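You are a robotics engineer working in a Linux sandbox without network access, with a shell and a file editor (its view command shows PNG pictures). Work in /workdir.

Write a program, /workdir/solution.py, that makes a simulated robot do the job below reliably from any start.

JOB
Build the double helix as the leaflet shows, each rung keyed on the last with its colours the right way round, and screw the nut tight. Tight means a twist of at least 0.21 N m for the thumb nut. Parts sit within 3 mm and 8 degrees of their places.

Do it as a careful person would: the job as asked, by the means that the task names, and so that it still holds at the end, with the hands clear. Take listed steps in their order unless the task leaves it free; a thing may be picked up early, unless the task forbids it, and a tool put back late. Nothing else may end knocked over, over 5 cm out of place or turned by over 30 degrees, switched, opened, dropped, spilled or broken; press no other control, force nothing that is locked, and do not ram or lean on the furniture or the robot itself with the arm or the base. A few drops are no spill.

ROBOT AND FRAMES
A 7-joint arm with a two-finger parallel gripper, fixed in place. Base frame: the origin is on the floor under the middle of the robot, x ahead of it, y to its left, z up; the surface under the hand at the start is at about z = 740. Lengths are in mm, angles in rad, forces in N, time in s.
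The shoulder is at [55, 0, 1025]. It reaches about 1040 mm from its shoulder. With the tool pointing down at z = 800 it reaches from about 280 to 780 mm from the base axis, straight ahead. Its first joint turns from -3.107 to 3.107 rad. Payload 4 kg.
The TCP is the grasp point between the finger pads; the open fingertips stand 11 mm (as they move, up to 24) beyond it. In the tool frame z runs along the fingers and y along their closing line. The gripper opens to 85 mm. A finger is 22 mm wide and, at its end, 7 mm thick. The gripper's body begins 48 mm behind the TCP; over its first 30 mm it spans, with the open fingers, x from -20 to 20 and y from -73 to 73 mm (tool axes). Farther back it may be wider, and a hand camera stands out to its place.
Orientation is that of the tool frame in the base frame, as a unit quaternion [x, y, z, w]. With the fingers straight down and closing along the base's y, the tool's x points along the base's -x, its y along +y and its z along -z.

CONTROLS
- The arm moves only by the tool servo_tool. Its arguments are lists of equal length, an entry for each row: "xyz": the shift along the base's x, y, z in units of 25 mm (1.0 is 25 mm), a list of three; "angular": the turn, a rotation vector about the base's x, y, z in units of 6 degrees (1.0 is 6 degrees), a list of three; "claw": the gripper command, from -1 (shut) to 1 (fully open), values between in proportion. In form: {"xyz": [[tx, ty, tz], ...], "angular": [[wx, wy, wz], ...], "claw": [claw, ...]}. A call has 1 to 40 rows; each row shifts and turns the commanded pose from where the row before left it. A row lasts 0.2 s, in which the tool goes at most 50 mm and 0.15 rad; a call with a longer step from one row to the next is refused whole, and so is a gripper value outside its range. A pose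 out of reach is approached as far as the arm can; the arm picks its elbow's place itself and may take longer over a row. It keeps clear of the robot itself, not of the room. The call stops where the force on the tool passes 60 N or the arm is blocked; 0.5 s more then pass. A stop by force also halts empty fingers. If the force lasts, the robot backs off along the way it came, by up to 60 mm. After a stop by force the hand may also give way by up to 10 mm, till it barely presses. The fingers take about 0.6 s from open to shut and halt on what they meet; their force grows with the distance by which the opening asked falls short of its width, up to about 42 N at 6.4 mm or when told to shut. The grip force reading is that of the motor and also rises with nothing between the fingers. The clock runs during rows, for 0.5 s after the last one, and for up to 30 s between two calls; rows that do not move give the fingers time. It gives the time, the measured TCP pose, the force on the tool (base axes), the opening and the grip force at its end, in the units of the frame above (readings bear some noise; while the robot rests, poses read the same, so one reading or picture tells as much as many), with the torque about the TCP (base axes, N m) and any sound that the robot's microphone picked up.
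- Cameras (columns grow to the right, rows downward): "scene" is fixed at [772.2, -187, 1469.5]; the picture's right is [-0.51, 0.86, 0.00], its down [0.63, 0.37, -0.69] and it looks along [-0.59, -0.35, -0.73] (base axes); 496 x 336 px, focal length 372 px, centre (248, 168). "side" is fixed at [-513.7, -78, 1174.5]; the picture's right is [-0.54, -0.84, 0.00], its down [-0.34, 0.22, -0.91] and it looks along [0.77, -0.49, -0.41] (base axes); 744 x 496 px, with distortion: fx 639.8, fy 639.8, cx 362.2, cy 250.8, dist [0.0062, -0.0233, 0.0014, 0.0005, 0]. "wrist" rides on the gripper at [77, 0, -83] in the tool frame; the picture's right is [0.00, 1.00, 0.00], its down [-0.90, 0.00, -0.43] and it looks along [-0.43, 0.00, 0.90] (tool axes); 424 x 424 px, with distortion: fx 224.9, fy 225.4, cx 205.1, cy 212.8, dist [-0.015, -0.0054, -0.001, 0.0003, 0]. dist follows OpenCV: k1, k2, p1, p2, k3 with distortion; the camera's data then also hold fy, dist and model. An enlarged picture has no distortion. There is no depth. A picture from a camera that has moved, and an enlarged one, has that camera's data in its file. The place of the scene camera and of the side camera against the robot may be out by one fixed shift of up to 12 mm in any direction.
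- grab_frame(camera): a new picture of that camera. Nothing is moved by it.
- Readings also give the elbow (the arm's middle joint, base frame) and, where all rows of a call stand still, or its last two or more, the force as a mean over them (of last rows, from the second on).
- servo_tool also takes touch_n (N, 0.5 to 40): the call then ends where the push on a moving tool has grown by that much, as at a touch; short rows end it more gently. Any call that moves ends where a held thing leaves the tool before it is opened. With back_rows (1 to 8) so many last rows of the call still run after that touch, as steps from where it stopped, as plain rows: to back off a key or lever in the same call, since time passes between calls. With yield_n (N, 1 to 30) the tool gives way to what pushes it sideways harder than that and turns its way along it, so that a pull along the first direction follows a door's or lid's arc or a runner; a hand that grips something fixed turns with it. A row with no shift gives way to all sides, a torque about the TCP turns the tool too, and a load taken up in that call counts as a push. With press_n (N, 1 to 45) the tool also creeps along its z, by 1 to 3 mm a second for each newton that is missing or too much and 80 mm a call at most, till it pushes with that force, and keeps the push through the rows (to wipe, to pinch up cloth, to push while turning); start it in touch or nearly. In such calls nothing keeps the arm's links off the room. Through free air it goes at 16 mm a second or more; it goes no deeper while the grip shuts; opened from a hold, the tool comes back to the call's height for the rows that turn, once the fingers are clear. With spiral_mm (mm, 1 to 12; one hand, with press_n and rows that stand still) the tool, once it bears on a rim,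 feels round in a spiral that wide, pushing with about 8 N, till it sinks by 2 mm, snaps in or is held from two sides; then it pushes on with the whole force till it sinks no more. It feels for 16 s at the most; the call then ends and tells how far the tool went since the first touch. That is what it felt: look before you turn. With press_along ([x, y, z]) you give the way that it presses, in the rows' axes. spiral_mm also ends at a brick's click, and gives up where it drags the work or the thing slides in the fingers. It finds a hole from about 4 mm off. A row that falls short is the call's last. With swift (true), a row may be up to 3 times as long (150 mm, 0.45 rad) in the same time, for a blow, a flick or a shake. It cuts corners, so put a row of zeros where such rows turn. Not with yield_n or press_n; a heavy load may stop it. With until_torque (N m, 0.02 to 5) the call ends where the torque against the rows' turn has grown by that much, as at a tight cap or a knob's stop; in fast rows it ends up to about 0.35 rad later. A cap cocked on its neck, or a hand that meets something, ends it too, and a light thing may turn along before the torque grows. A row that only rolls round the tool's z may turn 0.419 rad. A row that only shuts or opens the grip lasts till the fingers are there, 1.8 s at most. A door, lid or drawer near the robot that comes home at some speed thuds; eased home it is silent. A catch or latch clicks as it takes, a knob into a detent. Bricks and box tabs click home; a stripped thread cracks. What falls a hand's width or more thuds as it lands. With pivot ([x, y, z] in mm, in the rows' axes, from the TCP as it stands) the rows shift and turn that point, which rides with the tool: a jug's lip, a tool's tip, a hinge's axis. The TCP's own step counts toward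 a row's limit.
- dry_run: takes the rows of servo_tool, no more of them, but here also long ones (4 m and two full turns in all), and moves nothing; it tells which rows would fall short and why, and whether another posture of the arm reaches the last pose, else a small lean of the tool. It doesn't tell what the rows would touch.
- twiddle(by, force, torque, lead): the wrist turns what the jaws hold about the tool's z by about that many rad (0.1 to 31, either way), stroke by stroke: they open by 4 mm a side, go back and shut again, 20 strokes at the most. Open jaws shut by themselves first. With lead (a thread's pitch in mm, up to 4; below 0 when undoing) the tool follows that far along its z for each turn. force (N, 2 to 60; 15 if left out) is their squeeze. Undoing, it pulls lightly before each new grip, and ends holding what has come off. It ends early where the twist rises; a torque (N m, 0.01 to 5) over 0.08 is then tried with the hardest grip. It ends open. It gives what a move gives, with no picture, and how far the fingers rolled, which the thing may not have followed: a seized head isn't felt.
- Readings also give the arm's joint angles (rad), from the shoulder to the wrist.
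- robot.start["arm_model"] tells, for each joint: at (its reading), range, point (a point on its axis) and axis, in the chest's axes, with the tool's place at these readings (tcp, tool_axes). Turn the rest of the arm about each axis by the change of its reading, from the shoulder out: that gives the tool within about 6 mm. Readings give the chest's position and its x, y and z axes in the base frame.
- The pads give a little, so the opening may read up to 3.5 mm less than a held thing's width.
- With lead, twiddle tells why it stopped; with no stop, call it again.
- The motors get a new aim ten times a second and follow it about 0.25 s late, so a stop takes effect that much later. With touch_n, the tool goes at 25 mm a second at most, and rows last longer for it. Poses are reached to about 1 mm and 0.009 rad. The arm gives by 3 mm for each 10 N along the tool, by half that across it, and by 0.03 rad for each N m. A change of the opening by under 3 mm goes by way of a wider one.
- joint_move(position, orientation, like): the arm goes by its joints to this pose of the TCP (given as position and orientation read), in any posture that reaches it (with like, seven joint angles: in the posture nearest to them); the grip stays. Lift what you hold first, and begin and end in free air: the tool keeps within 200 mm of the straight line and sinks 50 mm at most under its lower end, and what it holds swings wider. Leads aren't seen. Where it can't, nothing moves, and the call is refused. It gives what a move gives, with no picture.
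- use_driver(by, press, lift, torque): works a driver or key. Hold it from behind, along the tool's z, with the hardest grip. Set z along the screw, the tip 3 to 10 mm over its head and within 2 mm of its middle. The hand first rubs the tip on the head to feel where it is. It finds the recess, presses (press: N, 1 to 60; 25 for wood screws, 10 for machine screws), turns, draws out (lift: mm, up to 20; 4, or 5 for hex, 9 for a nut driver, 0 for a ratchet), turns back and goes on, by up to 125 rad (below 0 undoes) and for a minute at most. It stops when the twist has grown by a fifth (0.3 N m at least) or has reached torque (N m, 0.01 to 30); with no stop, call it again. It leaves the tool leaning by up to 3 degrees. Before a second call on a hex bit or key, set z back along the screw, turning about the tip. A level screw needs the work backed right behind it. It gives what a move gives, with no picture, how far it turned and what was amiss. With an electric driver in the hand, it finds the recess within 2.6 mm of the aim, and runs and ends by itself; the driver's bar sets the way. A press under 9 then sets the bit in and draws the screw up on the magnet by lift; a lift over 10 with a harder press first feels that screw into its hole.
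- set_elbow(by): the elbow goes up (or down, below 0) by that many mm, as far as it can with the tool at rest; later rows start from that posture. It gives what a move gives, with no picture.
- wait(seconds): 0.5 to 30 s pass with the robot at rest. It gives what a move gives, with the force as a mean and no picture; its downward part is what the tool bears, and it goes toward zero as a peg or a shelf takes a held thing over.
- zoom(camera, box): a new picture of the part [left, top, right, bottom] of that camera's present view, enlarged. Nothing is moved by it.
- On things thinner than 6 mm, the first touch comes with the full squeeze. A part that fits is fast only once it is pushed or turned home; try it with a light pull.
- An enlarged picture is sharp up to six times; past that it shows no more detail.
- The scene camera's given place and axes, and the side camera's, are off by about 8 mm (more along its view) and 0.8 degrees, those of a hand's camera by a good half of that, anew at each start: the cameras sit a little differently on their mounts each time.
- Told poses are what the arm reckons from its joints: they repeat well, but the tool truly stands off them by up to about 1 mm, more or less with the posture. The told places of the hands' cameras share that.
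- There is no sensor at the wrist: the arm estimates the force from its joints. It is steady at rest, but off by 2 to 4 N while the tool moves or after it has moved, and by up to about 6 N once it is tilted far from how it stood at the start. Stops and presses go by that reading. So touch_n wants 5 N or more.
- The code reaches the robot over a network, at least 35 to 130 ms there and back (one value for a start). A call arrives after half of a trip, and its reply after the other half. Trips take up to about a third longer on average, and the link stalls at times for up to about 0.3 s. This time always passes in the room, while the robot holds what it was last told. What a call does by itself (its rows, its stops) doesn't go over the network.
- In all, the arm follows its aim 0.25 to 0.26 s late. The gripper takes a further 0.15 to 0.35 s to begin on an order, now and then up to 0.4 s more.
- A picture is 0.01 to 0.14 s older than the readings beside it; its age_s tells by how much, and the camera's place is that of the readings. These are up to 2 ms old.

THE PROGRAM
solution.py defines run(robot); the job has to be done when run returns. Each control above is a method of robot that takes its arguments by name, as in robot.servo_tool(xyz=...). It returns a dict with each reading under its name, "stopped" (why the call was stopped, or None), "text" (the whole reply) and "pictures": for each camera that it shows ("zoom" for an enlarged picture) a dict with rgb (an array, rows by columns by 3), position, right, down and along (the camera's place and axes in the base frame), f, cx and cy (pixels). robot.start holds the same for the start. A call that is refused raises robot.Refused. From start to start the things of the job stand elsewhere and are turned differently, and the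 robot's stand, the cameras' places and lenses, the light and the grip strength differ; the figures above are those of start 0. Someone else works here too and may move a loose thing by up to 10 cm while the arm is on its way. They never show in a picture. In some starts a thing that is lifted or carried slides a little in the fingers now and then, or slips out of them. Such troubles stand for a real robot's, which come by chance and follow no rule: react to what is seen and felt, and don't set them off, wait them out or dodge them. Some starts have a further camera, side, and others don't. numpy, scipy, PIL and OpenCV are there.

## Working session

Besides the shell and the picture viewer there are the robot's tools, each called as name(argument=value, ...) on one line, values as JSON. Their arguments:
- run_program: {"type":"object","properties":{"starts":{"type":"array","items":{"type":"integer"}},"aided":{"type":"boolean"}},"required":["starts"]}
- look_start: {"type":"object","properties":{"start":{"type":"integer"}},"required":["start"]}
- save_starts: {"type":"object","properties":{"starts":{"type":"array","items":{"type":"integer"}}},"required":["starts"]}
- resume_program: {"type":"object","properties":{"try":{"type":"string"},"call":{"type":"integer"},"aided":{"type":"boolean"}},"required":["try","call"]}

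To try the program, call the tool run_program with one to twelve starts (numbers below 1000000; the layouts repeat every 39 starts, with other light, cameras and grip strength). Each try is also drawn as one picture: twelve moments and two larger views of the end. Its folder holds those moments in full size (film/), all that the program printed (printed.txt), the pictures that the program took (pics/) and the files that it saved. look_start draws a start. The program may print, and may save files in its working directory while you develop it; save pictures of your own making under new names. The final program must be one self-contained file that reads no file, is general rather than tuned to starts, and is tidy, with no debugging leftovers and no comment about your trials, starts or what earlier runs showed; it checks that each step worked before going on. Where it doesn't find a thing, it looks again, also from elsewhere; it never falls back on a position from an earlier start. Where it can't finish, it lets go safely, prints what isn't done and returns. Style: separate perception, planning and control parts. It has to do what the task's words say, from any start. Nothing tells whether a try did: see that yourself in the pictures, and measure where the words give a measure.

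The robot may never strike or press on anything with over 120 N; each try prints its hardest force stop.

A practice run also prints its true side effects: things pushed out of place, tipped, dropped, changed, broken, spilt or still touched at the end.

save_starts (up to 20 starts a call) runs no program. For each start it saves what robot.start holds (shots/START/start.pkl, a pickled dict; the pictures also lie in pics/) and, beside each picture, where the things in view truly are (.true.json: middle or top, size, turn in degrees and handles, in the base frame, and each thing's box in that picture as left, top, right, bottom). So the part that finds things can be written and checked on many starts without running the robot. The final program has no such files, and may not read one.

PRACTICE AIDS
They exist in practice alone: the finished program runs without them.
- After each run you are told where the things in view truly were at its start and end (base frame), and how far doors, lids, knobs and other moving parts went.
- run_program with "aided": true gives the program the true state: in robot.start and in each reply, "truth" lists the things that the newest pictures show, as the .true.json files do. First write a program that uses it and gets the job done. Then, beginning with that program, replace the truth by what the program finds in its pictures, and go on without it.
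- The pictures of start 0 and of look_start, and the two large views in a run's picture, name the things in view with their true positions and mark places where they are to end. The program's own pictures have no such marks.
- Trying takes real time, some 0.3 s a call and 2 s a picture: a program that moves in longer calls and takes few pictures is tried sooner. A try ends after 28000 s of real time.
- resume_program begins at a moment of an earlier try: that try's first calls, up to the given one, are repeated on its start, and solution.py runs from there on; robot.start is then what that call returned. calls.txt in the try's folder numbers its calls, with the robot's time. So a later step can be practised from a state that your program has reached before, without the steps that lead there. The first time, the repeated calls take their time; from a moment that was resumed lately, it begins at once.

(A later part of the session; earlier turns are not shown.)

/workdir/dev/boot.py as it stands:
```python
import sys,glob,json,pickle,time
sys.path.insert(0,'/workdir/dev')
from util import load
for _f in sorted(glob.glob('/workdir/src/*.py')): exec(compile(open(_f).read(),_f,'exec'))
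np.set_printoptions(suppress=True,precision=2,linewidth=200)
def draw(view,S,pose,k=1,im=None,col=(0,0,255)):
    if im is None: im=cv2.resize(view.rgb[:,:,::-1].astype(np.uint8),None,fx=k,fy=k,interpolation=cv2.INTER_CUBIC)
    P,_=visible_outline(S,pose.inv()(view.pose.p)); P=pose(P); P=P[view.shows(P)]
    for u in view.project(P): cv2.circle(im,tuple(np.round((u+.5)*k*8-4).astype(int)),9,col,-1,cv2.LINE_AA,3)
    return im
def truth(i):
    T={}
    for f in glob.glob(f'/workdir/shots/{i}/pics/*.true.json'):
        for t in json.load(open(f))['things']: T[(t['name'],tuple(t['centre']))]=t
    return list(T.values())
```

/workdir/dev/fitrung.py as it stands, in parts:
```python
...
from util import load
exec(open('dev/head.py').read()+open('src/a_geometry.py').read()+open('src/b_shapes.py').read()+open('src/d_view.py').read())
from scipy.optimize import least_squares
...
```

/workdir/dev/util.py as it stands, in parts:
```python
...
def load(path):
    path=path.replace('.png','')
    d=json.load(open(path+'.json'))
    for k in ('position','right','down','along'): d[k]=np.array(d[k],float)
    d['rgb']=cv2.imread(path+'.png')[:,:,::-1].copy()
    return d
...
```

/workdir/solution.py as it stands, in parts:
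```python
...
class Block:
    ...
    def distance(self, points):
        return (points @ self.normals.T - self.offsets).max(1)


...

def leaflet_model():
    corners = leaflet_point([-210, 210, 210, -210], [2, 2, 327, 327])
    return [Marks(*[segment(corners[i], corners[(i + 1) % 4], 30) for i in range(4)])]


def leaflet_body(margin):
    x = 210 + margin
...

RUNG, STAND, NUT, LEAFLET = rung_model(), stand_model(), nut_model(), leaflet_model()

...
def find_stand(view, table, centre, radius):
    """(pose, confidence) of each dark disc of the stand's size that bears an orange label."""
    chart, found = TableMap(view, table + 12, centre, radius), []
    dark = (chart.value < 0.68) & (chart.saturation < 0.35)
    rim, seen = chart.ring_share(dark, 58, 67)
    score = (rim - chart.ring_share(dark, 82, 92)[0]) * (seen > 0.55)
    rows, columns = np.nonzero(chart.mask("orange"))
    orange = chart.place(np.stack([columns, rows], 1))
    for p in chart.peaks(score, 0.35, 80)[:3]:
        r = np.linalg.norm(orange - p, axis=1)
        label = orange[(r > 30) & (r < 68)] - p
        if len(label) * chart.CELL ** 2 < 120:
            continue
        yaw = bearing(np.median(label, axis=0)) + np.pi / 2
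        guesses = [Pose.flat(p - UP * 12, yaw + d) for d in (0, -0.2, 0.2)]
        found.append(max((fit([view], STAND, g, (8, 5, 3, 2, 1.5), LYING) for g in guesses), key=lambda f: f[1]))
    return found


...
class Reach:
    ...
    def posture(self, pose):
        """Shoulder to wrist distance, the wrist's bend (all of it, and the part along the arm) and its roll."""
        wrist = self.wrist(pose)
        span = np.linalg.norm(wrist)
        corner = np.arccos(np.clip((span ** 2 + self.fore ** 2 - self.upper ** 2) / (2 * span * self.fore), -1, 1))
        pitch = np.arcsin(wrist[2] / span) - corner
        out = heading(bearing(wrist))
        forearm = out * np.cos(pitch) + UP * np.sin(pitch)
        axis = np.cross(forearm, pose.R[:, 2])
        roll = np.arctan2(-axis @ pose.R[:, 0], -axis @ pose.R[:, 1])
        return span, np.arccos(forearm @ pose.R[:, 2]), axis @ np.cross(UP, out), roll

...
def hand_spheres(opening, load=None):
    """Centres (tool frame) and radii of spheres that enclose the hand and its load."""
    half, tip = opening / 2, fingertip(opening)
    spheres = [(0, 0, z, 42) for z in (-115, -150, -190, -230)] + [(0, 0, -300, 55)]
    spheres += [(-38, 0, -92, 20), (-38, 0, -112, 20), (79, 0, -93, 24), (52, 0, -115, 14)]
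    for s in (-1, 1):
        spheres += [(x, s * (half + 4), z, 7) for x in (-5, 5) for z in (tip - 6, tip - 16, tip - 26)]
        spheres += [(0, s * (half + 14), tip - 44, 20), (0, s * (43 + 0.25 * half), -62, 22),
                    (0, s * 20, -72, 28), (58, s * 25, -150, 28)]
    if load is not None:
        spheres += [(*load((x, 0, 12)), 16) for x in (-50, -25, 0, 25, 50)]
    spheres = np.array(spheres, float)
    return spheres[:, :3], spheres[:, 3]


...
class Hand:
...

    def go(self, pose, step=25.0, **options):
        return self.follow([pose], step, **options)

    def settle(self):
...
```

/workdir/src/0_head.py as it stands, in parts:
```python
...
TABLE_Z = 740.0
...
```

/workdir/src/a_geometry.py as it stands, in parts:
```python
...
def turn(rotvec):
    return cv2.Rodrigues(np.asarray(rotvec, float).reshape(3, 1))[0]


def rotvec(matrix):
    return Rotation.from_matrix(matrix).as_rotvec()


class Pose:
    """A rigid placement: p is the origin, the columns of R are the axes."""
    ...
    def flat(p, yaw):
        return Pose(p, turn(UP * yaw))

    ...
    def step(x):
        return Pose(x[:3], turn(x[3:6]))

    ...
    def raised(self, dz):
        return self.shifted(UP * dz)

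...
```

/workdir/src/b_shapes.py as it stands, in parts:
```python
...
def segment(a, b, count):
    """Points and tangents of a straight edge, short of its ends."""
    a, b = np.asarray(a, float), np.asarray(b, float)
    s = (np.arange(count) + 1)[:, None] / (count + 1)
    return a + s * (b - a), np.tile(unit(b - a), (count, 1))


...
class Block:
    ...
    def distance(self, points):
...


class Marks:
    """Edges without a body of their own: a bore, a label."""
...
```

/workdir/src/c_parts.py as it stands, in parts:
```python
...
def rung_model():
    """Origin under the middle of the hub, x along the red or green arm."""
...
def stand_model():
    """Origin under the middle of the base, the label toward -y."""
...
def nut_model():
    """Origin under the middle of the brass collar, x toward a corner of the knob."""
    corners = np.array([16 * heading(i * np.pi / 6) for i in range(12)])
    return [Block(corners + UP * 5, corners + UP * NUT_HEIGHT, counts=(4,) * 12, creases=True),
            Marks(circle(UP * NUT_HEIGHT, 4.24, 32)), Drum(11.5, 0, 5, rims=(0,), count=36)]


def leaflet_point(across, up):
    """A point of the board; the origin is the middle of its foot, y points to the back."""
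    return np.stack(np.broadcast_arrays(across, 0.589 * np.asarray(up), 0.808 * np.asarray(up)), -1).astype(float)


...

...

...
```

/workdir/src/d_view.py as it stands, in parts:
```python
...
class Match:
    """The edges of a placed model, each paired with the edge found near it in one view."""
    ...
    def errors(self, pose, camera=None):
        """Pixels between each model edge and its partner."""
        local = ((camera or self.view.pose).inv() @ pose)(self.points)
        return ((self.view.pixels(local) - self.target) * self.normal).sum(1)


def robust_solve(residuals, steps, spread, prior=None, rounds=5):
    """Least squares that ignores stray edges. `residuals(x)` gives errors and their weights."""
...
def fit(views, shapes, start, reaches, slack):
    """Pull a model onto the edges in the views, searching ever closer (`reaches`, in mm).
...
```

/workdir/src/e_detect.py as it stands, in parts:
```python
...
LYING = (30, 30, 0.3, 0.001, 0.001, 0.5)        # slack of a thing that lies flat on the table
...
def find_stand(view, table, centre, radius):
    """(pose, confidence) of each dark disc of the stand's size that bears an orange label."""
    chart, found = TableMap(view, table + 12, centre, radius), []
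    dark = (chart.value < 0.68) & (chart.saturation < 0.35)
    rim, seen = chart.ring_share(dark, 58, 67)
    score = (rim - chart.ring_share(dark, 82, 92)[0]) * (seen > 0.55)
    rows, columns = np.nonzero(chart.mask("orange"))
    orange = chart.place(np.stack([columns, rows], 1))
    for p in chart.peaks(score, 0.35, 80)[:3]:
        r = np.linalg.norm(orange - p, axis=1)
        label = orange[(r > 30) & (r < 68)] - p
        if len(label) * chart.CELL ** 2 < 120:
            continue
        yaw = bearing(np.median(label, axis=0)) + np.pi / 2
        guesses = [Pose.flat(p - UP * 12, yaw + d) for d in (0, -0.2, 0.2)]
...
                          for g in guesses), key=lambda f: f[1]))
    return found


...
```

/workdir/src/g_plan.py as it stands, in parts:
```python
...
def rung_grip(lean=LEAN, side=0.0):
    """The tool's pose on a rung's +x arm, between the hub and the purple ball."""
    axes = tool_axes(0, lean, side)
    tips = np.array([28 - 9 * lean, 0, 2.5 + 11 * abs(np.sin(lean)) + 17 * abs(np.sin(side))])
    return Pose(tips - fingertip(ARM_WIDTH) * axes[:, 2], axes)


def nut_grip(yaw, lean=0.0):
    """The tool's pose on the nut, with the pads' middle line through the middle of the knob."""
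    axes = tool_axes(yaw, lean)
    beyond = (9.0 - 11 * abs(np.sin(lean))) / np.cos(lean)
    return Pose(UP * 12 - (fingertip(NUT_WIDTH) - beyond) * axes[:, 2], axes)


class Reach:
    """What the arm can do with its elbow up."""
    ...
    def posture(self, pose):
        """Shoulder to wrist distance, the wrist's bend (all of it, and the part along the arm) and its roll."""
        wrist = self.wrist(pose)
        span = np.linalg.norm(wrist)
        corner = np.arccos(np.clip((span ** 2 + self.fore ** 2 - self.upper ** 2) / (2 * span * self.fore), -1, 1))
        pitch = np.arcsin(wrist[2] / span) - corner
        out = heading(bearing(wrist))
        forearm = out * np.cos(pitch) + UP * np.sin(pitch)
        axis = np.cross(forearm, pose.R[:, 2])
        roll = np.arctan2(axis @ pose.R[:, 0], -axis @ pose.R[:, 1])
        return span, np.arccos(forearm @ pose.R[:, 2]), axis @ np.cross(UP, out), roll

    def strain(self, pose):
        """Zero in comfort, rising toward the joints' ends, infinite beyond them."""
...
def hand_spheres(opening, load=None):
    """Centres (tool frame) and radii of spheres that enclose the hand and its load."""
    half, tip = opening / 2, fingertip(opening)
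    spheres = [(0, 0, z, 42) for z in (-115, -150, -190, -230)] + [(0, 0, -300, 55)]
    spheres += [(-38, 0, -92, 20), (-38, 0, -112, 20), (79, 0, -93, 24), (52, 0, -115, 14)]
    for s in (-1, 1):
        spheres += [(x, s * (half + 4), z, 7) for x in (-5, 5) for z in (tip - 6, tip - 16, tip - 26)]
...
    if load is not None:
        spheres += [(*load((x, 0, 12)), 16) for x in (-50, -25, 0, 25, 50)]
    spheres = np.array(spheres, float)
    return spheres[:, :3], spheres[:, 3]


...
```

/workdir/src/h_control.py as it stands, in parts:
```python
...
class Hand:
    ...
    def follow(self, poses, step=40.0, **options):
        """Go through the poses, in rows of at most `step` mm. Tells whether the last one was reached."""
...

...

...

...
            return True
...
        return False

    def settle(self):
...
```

```bash
cd /workdir; python3 - <<'EOF'
def sub(p,a,b):
    s=open(p).read(); assert s.count(a)==1,(p,a,s.count(a)); open(p,'w').write(s.replace(a,b))
sub('src/g_plan.py','np.arctan2(-axis @ pose.R[:, 0], -axis','np.arctan2(axis @ pose.R[:, 0], -axis')
sub('src/g_plan.py','''        spheres += [(0, s * (half + 14), tip - 44, 20), (0, s * (43 + 0.25 * half), -62, 22),
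                    (0, s * 20, -72, 28), (58, s * 25, -150, 28)]
''','''        spheres += [(x, s * (half + y), tip - z, 11) for x in (-8, 8) for y, z in ((8, 37), (21, 47), (29, 62))]
        spheres += [(0, s * (43 + 0.25 * half), -62, 22), (0, s * 20, -72, 28), (58, s * 25, -150, 28)]
''')
sub('src/b_shapes.py','''        return (points @ self.normals.T - self.offsets).max(1)
''','''        beyond = points @ self.normals.T - self.offsets
        square = np.allclose(self.top[:, :2], self.bottom[:, :2])
        return np.where(square & (beyond.max(1) > 0), np.linalg.norm(np.maximum(beyond, 0), axis=1), beyond.max(1))
''')
sub('src/c_parts.py','''def leaflet_model():
    corners = leaflet_point([-210, 210, 210, -210], [2, 2, 327, 327])
    return [Marks(*[segment(corners[i], corners[(i + 1) % 4], 30) for i in range(4)])]


''','')
sub('src/c_parts.py','RUNG, STAND, NUT, LEAFLET = rung_model(), stand_model(), nut_model(), leaflet_model()','RUNG, STAND, NUT = rung_model(), stand_model(), nut_model()\nSTAND_BASE = STAND[:3]')
sub('src/e_detect.py','''        found.append(max((fit([view], STAND, g, (8, 5, 3, 2, 1.5), LYING) for g in guesses), key=lambda f: f[1]))''',
'''        found.append(max((fit([view], STAND_BASE, g, (9, 6, 4, 2.5, 1.5), (30, 30, 5, 0.001, 0.001, 0.5))
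                          for g in guesses), key=lambda f: f[1]))''')
sub('src/h_control.py','''    def go(self, pose, step=25.0, **options):
        return self.follow([pose], step, **options)
''','''    def go(self, pose, step=25.0):
        return self.follow([pose], step)

    def steer(self, pose, step=10.0):
        """A move through free air; part of what the tool misses by is made up in the next move."""
        reached = self.go(pose, step)
        self.aim = Pose(self.aim.p + 0.6 * (self.pose.p - self.aim.p),
                        turn(0.4 * rotvec(self.pose.R @ self.aim.R.T)) @ self.aim.R)
        return reached

    def feel(self, pose, step, force):
        """A straight move that ends at a touch. Tells whether it got through without one."""
        start = self.aim
        if self.follow([pose], step, touch_n=force):
            return True
        if "row's line" in (self.reply["stopped"] or ""):
            way = pose.p - start.p
            share = (self.pose.p - start.p) @ way / max(way @ way, 1e-9)
            spin = np.clip(share, 0, 1) * rotvec(pose.R @ start.R.T)
            self.aim = Pose(start.p + share * way, turn(spin) @ start.R)
        return False
''')
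EOF
cat > src/f_calib.py <<'EOF'
# --------------------------------------------------------------------------
# Perception: where the wrist camera really sits
# --------------------------------------------------------------------------

def calibrate(sightings, stand):
    """Solve for the camera's offset on its mount and the stand's pose.

    `sightings` pairs the views from one place with the stand's pose as fitted to them alone.
    Returns the mount, the stand and, for each place, how far (mm) its views still disagree.
    """
    places = [[m for m in (Match(view, STAND, pose, 0.5) for view in views) if len(m.points)]
              for views, pose in sightings]

    def placed(x):
        return Pose.step(x), Pose.flat(stand.p + x[6:9], stand.yaw + x[9])

    def misses(x):
        mount, model = placed(x)
        return [np.concatenate([m.errors(model, m.view.told @ mount) / m.scale for m in place]) for place in places]

    stiffness = 1 / np.array([5, 5, 5, 0.01, 0.01, 0.01, 50, 50, 0.6, 1]) ** 2
    offset = np.r_[np.zeros(8), stand.p[2] - TABLE_Z, 0]
    x = robust_solve(lambda x: (np.concatenate(misses(x)), 0.7), [0.01] * 3 + [1e-4] * 3 + [0.01] * 3 + [1e-4],
                     4.0, (stiffness, offset), rounds=8)
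    return (*placed(x), [float(np.percentile(np.abs(m), 80)) for m in misses(x)])
EOF
cat > dev/t_reach.py <<'EOF'
from boot import *
s=pickle.load(open('shots/0/start.pkl','rb')); reach=Reach(s)
for r in (320,350,380,410,450,550,600,630,650,665,680):
    row=[]
    for a in np.radians(np.arange(0,181,15)):
        g=Pose.flat((60+r,0,740),a)@rung_grip()
        row.append(max(reach.strain(g.raised(z)) for z in (26,100,220)))
    row=np.array(row)
    print(r,row.round(1),'worst of best',np.minimum(row,row[::-1]).max().round(2),'nut',round(reach.strain(Pose((60+r,0,958))@nut_grip(0)),2))
print('pick')
for r in (260,280,320,380,450,550,650,700,750,800,850):
    print(r,np.array([max(reach.strain((Pose.flat((60+r,0,740),a)@rung_grip()).raised(z)) for z in (0,55)) for a in np.radians(np.arange(0,181,15))]).round(1))
EOF
python3 dev/t_reach.py
```

```text
320 [0.  0.  0.  0.  0.  0.  0.  0.  1.1 inf inf inf inf] worst of best 0.0 nut 0.0
350 [0.  0.  0.  0.  0.  0.  0.  0.  0.3 inf inf inf inf] worst of best 0.0 nut 0.0
380 [0.  0.  0.  0.  0.  0.  0.  0.  0.1 1.1 inf inf inf] worst of best 0.0 nut 0.0
410 [0.  0.  0.  0.  0.  0.  0.  0.  0.  0.6 inf inf inf] worst of best 0.0 nut 0.0
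450 [0.  0.  0.  0.  0.  0.  0.  0.  0.  0.2 inf inf inf] worst of best 0.0 nut 0.0
550 [inf inf inf 0.4 0.  0.  0.  0.  0.  0.  0.1 0.4 1.2] worst of best 1.21 nut 0.0
600 [inf inf inf inf inf 0.1 0.  0.  0.  0.  0.  0.  0.8] worst of best 0.78 nut 0.0
630 [inf inf inf inf inf 1.2 0.  0.  0.  0.  0.  0.  0.7] worst of best 0.68 nut 0.0
650 [inf inf inf inf inf inf 0.3 0.  0.  0.  0.  0.  0.7] worst of best 0.68 nut 0.14
665 [inf inf inf inf inf inf 0.9 0.  0.  0.  0.  0.  0.7] worst of best 0.87 nut 0.52
680 [inf inf inf inf inf inf inf 0.2 0.  0.  0.  0.  0.7] worst of best inf nut inf
pick
260 [0.  0.  0.  0.  0.  0.  0.3 inf inf inf inf inf inf]
280 [0.  0.  0.  0.  0.  0.  0.  1.1 inf inf inf inf inf]
320 [0.  0.  0.  0.  0.  0.  0.  0.2 inf inf inf inf inf]
380 [0.  0.  0.  0.  0.  0.  0.  0.  0.4 inf inf inf inf]
450 [0.  0.  0.  0.  0.  0.  0.  0.  0.  0.6 inf inf inf]
550 [0.  0.  0.  0.  0.  0.  0.  0.  0.  0.  0.3 0.8 inf]
650 [inf inf inf inf inf 0.2 0.  0.  0.  0.  0.  0.  0.7]
700 [inf inf inf inf inf inf 0.6 0.  0.  0.  0.  0.  0.7]
750 [inf inf inf inf inf inf inf inf 0.  0.  0.  0.  0.7]
800 [inf inf inf inf inf inf inf inf inf 0.4 0.  0.  0.7]
850 [inf inf inf inf inf inf inf inf inf inf inf 0.7 1.2]
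```

```bash
cd /workdir && ls -la . src dev runs && wc -l src/*.py && cat src/0_head.py src/a_geometry.py src/b_shapes.py src/c_parts.py
```

```text
.:
total 84
drwxr-xr-x  9 agent agent  4096 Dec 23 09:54 .
drwxr-xr-x 22 root  root   4096 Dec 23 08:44 ..
drwxr-xr-x  2 agent agent  4096 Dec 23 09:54 __pycache__
drwxr-xr-x  2 agent agent  4096 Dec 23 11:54 dev
drwxr-xr-x  2 agent agent  4096 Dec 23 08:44 pics
drwxr-xr-x  8 agent agent  4096 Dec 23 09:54 runs
drwxr-xr-x 22 agent agent  4096 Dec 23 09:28 shots
-rw-r--r--  1 agent agent 49114 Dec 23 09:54 solution.py
drwxr-xr-x  2 agent agent  4096 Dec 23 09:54 src
drwxr-xr-x  3 agent agent  4096 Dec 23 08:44 start0

dev:
total 18152
drwxr-xr-x 2 agent agent    4096 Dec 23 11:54 .
drwxr-xr-x 9 agent agent    4096 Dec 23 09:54 ..
-rw-r--r-- 1 agent agent 2938853 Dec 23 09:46 a.png
-rw-r--r-- 1 agent agent 2148924 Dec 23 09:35 b.png
-rw-r--r-- 1 agent agent    2982 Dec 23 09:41 ba.py
-rw-r--r-- 1 agent agent     809 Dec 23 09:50 boot.py
-rwxr-xr-x 1 agent agent     243 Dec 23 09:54 build.sh
-rw-r--r-- 1 agent agent    2375 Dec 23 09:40 fitrung.py
-rw-r--r-- 1 agent agent    2187 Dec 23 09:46 fitstand.py
-rw-r--r-- 1 agent agent     121 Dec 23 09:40 head.py
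-rw-r--r-- 1 agent agent 3412514 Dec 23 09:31 leaf0.png
-rw-r--r-- 1 agent agent     976 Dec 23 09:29 lib0.py
-rw-r--r-- 1 agent agent     948 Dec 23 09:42 lib1.py
-rw-r--r-- 1 agent agent    1082 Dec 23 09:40 p.pkl
-rw-r--r-- 1 agent agent 5133144 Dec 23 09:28 scenes.png
-rw-r--r-- 1 agent agent     387 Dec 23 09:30 sheet.py
-rw-r--r-- 1 agent agent    1396 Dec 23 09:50 t_detect.py
-rw-r--r-- 1 agent agent     710 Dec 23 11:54 t_reach.py
-rw-r--r-- 1 agent agent     437 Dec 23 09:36 util.py
-rw-r--r-- 1 agent agent 4874006 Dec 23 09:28 wrists.png
-rw-r--r-- 1 agent agent    4977 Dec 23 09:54 x1.py

runs:
total 32
drwxr-xr-x 8 agent agent 4096 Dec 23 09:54 .
drwxr-xr-x 9 agent agent 4096 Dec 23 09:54 ..
drwxr-xr-x 4 agent agent 4096 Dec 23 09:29 002_start0
drwxr-xr-x 4 agent agent 4096 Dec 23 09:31 003_start0
drwxr-xr-x 4 agent agent 4096 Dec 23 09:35 004_start0
drwxr-xr-x 4 agent agent 4096 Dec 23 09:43 005_start0
drwxr-xr-x 4 agent agent 4096 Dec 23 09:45 006_start0
drwxr-xr-x 4 agent agent 4096 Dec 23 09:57 007_start0

src:
total 76
drwxr-xr-x 2 agent agent 4096 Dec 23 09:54 .
drwxr-xr-x 9 agent agent 4096 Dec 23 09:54 ..
-rw-r--r-- 1 agent agent 1278 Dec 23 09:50 0_head.py
-rw-r--r-- 1 agent agent 1847 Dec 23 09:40 a_geometry.py
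-rw-r--r-- 1 agent agent 5896 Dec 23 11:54 b_shapes.py
-rw-r--r-- 1 agent agent 4331 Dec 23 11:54 c_parts.py
-rw-r--r-- 1 agent agent 6820 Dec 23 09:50 d_view.py
-rw-r--r-- 1 agent agent 9019 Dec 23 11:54 e_detect.py
-rw-r--r-- 1 agent agent 1296 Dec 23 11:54 f_calib.py
-rw-r--r-- 1 agent agent 9916 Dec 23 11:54 g_plan.py
-rw-r--r-- 1 agent agent 4690 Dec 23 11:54 h_control.py
   37 src/0_head.py
   74 src/a_geometry.py
  138 src/b_shapes.py
   88 src/c_parts.py
  137 src/d_view.py
  167 src/e_detect.py
   25 src/f_calib.py
  210 src/g_plan.py
  101 src/h_control.py
  977 total
"""Build the double helix: ten keyed rungs on the stand's rod, then the thumb nut.

A rung is held by one arm with the hand leaning away from the rod, so that it can be
carried right down to its seat. All fine positions come from fitting models of the parts
to enlarged pictures of the wrist camera, which is first calibrated on the stand.

Lengths are in mm, angles in rad, forces in N.
"""

import itertools

import cv2
import numpy as np
from scipy import ndimage
from scipy.optimize import linear_sum_assignment
from scipy.spatial import ConvexHull
from scipy.spatial.transform import Rotation

# The leaflet: the colours of one strand from the bottom up. With the label toward the
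# reader it starts on the right and turns anticlockwise, seen from above.
STRAND = ("red", "green", "yellow", "blue", "blue", "red", "green", "yellow", "red", "blue")
PARTNER = {"red": "yellow", "yellow": "red", "green": "blue", "blue": "green"}
TWIST = np.radians(36)

# The kit.
TABLE_Z = 740.0
HUB_HEIGHT = 17.0
ARM_WIDTH = 14.0
COLLAR_TOP = 26.0
KEY_HEIGHT = 4.0
ROD_TOP = 214.0
NUT_HEIGHT = 19.0
NUT_WIDTH = 31.0
NUT_SEAT = COLLAR_TOP + len(STRAND) * HUB_HEIGHT + KEY_HEIGHT
THREAD_PITCH = 1.25

EDGE_CONTRAST = 0.012       # the weakest relative change per pixel that counts as an edge
# --------------------------------------------------------------------------
# Geometry
# --------------------------------------------------------------------------

UP = np.array([0.0, 0.0, 1.0])


def unit(v):
    v = np.asarray(v, float)
    return v / np.maximum(np.linalg.norm(v, axis=-1, keepdims=True), 1e-12)


def wrap(angle):
    return (angle + np.pi) % (2 * np.pi) - np.pi


def heading(angle):
    return np.array([np.cos(angle), np.sin(angle), 0.0])


def bearing(v):
    return float(np.arctan2(v[1], v[0]))


def turn(rotvec):
    return cv2.Rodrigues(np.asarray(rotvec, float).reshape(3, 1))[0]


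def rotvec(matrix):
    return Rotation.from_matrix(matrix).as_rotvec()


class Pose:
    """A rigid placement: p is the origin, the columns of R are the axes."""

    def __init__(self, p=(0, 0, 0), R=None):
        self.p = np.array(p, float)
        self.R = np.eye(3) if R is None else np.array(R, float)

    @staticmethod
    def flat(p, yaw):
        return Pose(p, turn(UP * yaw))

    @staticmethod
    def step(x):
        return Pose(x[:3], turn(x[3:6]))

    def __matmul__(self, other):
        return Pose(self.p + self.R @ other.p, self.R @ other.R)

    def __call__(self, points):
        return np.asarray(points, float) @ self.R.T + self.p

    def inv(self):
        return Pose(-self.R.T @ self.p, self.R.T)

    def shifted(self, v):
        return Pose(self.p + v, self.R)

    def raised(self, dz):
        return self.shifted(UP * dz)

    def gap(self, other):
        """Distance and angle to another pose."""
        return (float(np.linalg.norm(self.p - other.p)),
                float(np.linalg.norm(rotvec(self.R.T @ other.R))))

    @property
    def yaw(self):
        return bearing(self.R[:, 0])

    @property
    def tilt(self):
        return float(np.arccos(np.clip(abs(self.R[2, 2]), 0, 1)))
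# --------------------------------------------------------------------------
# Perception: shapes and their outlines
# --------------------------------------------------------------------------

def circle(centre, radius, count, u=(1, 0, 0), v=(0, 1, 0)):
    """Points and tangents of a circle."""
    a = (np.arange(count) + 0.5)[:, None] * 2 * np.pi / count
    u, v = np.asarray(u, float), np.asarray(v, float)
    return centre + radius * (np.cos(a) * u + np.sin(a) * v), np.cos(a) * v - np.sin(a) * u


def segment(a, b, count):
    """Points and tangents of a straight edge, short of its ends."""
    a, b = np.asarray(a, float), np.asarray(b, float)
    s = (np.arange(count) + 1)[:, None] / (count + 1)
    return a + s * (b - a), np.tile(unit(b - a), (count, 1))


class Ball:
    def __init__(self, centre, radius, count=40):
        self.centre, self.radius, self.count = np.array(centre, float), radius, count

    def outline(self, eye):
        if not self.count:
            return []
        d = eye - self.centre
        k = self.radius / np.linalg.norm(d)
        u = unit(np.cross(d, [0.31, 0.95, 0.02]))
        return [circle(self.centre + d * k * k, self.radius * np.sqrt(1 - k * k), self.count,
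                       u, np.cross(unit(d), u))]

    def hides(self, points, rays, margin):
        t = np.maximum(((self.centre - points) * rays).sum(1), 0)
        return np.linalg.norm(points + t[:, None] * rays - self.centre, axis=1) < self.radius + margin


class Drum:
    """An upright cylinder on the z axis; `rims` names the heights at which it shows an edge."""

    def __init__(self, radius, low, high, rims=(), count=48, sides=0):
        self.radius, self.low, self.high = radius, low, high
        self.rims, self.count, self.sides = rims, count, sides

    def outline(self, eye):
        out = [circle(UP * z, self.radius, self.count) for z in self.rims]
        if self.sides:
            half = np.arccos(min(self.radius / max(np.hypot(eye[0], eye[1]), 1e-6), 1))
            for sign in (-1, 1):
                foot = self.radius * heading(bearing(eye) + sign * half)
                out.append(segment(foot + UP * self.low, foot + UP * self.high, self.sides))
        return out

    def hides(self, points, rays, margin):
        dz = np.where(np.abs(rays[:, 2]) < 1e-9, 1e-9, rays[:, 2])
        ends = np.sort((np.array([self.low - margin, self.high + margin]) - points[:, 2:]) / dz[:, None], 1)
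        first = np.maximum(ends[:, 0], 0)
        t = -(points[:, :2] * rays[:, :2]).sum(1) / np.maximum((rays[:, :2] ** 2).sum(1), 1e-12)
        t = np.clip(t, first, np.maximum(ends[:, 1], first))
        near = np.linalg.norm(points[:, :2] + t[:, None] * rays[:, :2], axis=1)
        return (ends[:, 1] > first) & (near < self.radius + margin)

    def distance(self, points):
        out = np.hypot(points[:, 0], points[:, 1]) - self.radius
        over = points[:, 2] - self.high
        return np.where((out > 0) & (over > 0), np.hypot(out, over), np.maximum(out, over))


class Block:
    """A convex solid between two polygons (counter-clockwise from above)."""

    def __init__(self, bottom, top, counts=None, creases=False):
        self.bottom, self.top = np.array(bottom, float), np.array(top, float)
        self.counts, self.creases = counts, creases
        side = np.cross(np.roll(self.bottom, -1, 0) - self.bottom, self.top - self.bottom)
        lid = np.cross(self.top[1] - self.top[0], self.top[2] - self.top[1])
        self.normals = unit(np.vstack([side, lid, -lid]))
        self.offsets = (self.normals * np.vstack([self.bottom, self.top[0], self.bottom[0]])).sum(1)

    @staticmethod
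    def box(low, high, pose=None, taper=0.0, **kw):
        (x0, y0, z0), (x1, y1, z1) = low, high
        pose = pose or Pose()

        def ring(z, inset):
            return pose([[x0, y0 + inset, z], [x1, y0 + inset, z], [x1, y1 - inset, z], [x0, y1 - inset, z]])

        return Block(ring(z0, 0), ring(z1, taper), **kw)

    def outline(self, eye):
        out, n = [], len(self.top)
        facing = self.normals @ eye > self.offsets
        for i, count in enumerate(self.counts or ()):
            for loop, face in ((self.top, facing[n]), (self.bottom, facing[n + 1])):
                crease = self.creases and loop is self.top and face
                if count and (facing[i] != face or crease):
                    out.append(segment(loop[i], loop[(i + 1) % n], count))
        return out

    def hides(self, points, rays, margin):
        rate = rays @ self.normals.T
        rate = np.where(np.abs(rate) < 1e-9, 1e-9, rate)
        t = (self.offsets + margin - points @ self.normals.T) / rate
        enter = np.maximum(np.where(rate < 0, t, -np.inf).max(1), 0)
        return enter < np.where(rate > 0, t, np.inf).min(1)

    def distance(self, points):
        beyond = points @ self.normals.T - self.offsets
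        square = np.allclose(self.top[:, :2], self.bottom[:, :2])
        return np.where(square & (beyond.max(1) > 0), np.linalg.norm(np.maximum(beyond, 0), axis=1), beyond.max(1))


class Marks:
    """Edges without a body of their own: a bore, a label."""

    def __init__(self, *edges):
        self.edges = list(edges)

    def outline(self, eye):
        return self.edges

    def hides(self, points, rays, margin):
        return np.zeros(len(points), bool)


def hidden_by(shapes, points, eye, margin):
    rays = unit(eye - points)
    mask = np.zeros(len(points), bool)
    for shape in shapes:
        mask |= shape.hides(points, rays, margin)
    return mask


def visible_outline(shapes, eye):
    """Points and tangents of the edges of a model that can be seen from `eye`."""
    edges = [e for shape in shapes for e in shape.outline(eye)]
    points, tangents = (np.vstack(column) for column in zip(*edges))
    seen = ~hidden_by(shapes, points, eye, -0.04)
    return points[seen], tangents[seen]
# --------------------------------------------------------------------------
# Perception: models of the parts and of the fingers
# --------------------------------------------------------------------------

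WHITE_BALL = np.array([50.0, 0.0, 10.5])
PURPLE_BALL = np.array([49.5, 16.1, 19.0])
HALF_TURN = Pose.flat((0, 0, 0), np.pi)


def key_pair(height, yaw):
    return [Block.box((5.1, -6, height), (12.3, 6, height + KEY_HEIGHT), Pose.flat((0, 0, 0), yaw + half),
                      taper=1.2, counts=(3, 4, 3, 4), creases=True) for half in (0, np.pi)]


def rung_model():
    """Origin under the middle of the hub, x along the red or green arm."""
    shapes = [Drum(14.03, 0, HUB_HEIGHT, rims=(HUB_HEIGHT,), sides=6),
              Marks(circle(UP * HUB_HEIGHT, 4.46, 24))] + key_pair(HUB_HEIGHT, TWIST)
    next_white = Pose.flat(UP * HUB_HEIGHT, TWIST)(WHITE_BALL)
    for end in (Pose(), HALF_TURN):
        shapes += [Ball(end(WHITE_BALL), 7.5), Ball(end(PURPLE_BALL), 5.77),
                   Block.box((12, -6.9, 6), (45, 6.9, 15), end, counts=(12, 0, 12, 0))]
        links = [WHITE_BALL + s * (PURPLE_BALL - WHITE_BALL) for s in (0.4, 0.55, 0.7)]
        links += [PURPLE_BALL + s * unit(next_white - PURPLE_BALL) for s in (5.5, 7.5)]
        shapes += [Ball(end(centre), 3.1, count=0) for centre in links]
    return shapes


def stand_model():
    """Origin under the middle of the base, the label toward -y."""
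    label = [(-28, -60, 16.6), (28, -60, 16.6), (28, -36, 16.6), (-28, -36, 16.6)]
    return [Drum(69.8, 1.8, 14.2, rims=(1.8, 14.2), count=96),
            Marks(*[segment(label[i], label[(i + 1) % 4], (14, 7)[i % 2]) for i in range(4)]),
            Drum(14.03, 16, COLLAR_TOP, rims=(16, COLLAR_TOP), count=32, sides=3),
            Drum(3.97, COLLAR_TOP, 198.5, rims=(198.5,), count=24, sides=50),
            Drum(3.97, 198.5, ROD_TOP - 1.7, sides=10),
            Drum(3.0, ROD_TOP - 0.5, ROD_TOP, rims=(ROD_TOP,), count=24)] + key_pair(COLLAR_TOP, 0)


def nut_model():
    """Origin under the middle of the brass collar, x toward a corner of the knob."""
    corners = np.array([16 * heading(i * np.pi / 6) for i in range(12)])
    return [Block(corners + UP * 5, corners + UP * NUT_HEIGHT, counts=(4,) * 12, creases=True),
            Marks(circle(UP * NUT_HEIGHT, 4.24, 32)), Drum(11.5, 0, 5, rims=(0,), count=36)]


def leaflet_point(across, up):
    """A point of the board; the origin is the middle of its foot, y points to the back."""
    return np.stack(np.broadcast_arrays(across, 0.589 * np.asarray(up), 0.808 * np.asarray(up)), -1).astype(float)


def leaflet_body(margin):
    x = 210 + margin
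    return Block([(-x, -margin, 0), (x, -margin, 0), (x, 200, 0), (-x, 200, 0)],
                 [(-x, 193 - margin, 265 + margin), (x, 193 - margin, 265 + margin),
                  (x, 200, 265 + margin), (-x, 200, 265 + margin)])


def fingertip(opening):
    """How far the fingertips stand beyond the TCP."""
    return float(np.interp(opening, (0, 15, 35, 60, 85), (24.0, 23.9, 22.6, 18.5, 11.0)))


def finger_screens(opening, margin):
    """The parts of the hand that stand in the wrist camera's picture, in the tool frame."""
    inner, tip = max(opening / 2 - margin, 0), fingertip(opening) + margin
    shapes = [Block.box((-22, -45, -100), (22 + margin, 45, -45))]
    for side in (Pose(), HALF_TURN):
        shapes += [Block.box((-11 - margin, inner, tip - 42), (11 + margin, opening / 2 + 8 + margin, tip), side),
                   Block.box((-9, inner + 4, tip - 42), (9 + margin, opening / 2 + 14 + margin, tip - 4), side),
                   Block.box((-20, inner + 1, -80), (20 + margin, 78, tip - 36), side)]
    return shapes


RUNG, STAND, NUT = rung_model(), stand_model(), nut_model()
STAND_BASE = STAND[:3]


def seat(level):
    """Where the rung of that level belongs on the stand, x along the strand's own arm."""
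    return Pose.flat(UP * (COLLAR_TOP + level * HUB_HEIGHT), level * TWIST)


def helix_screens(stand, levels):
    """The rungs that are already on the stand, as things that hide its edges."""
    solid = [Drum(15.5, 0, HUB_HEIGHT + KEY_HEIGHT + 1), Block.box((-59, -9, 2), (59, 9, 19))]
    solid += [Ball(end(PURPLE_BALL), 11, count=0) for end in (Pose(), HALF_TURN)]
    return [(solid, stand @ seat(level)) for level in range(levels)]
```

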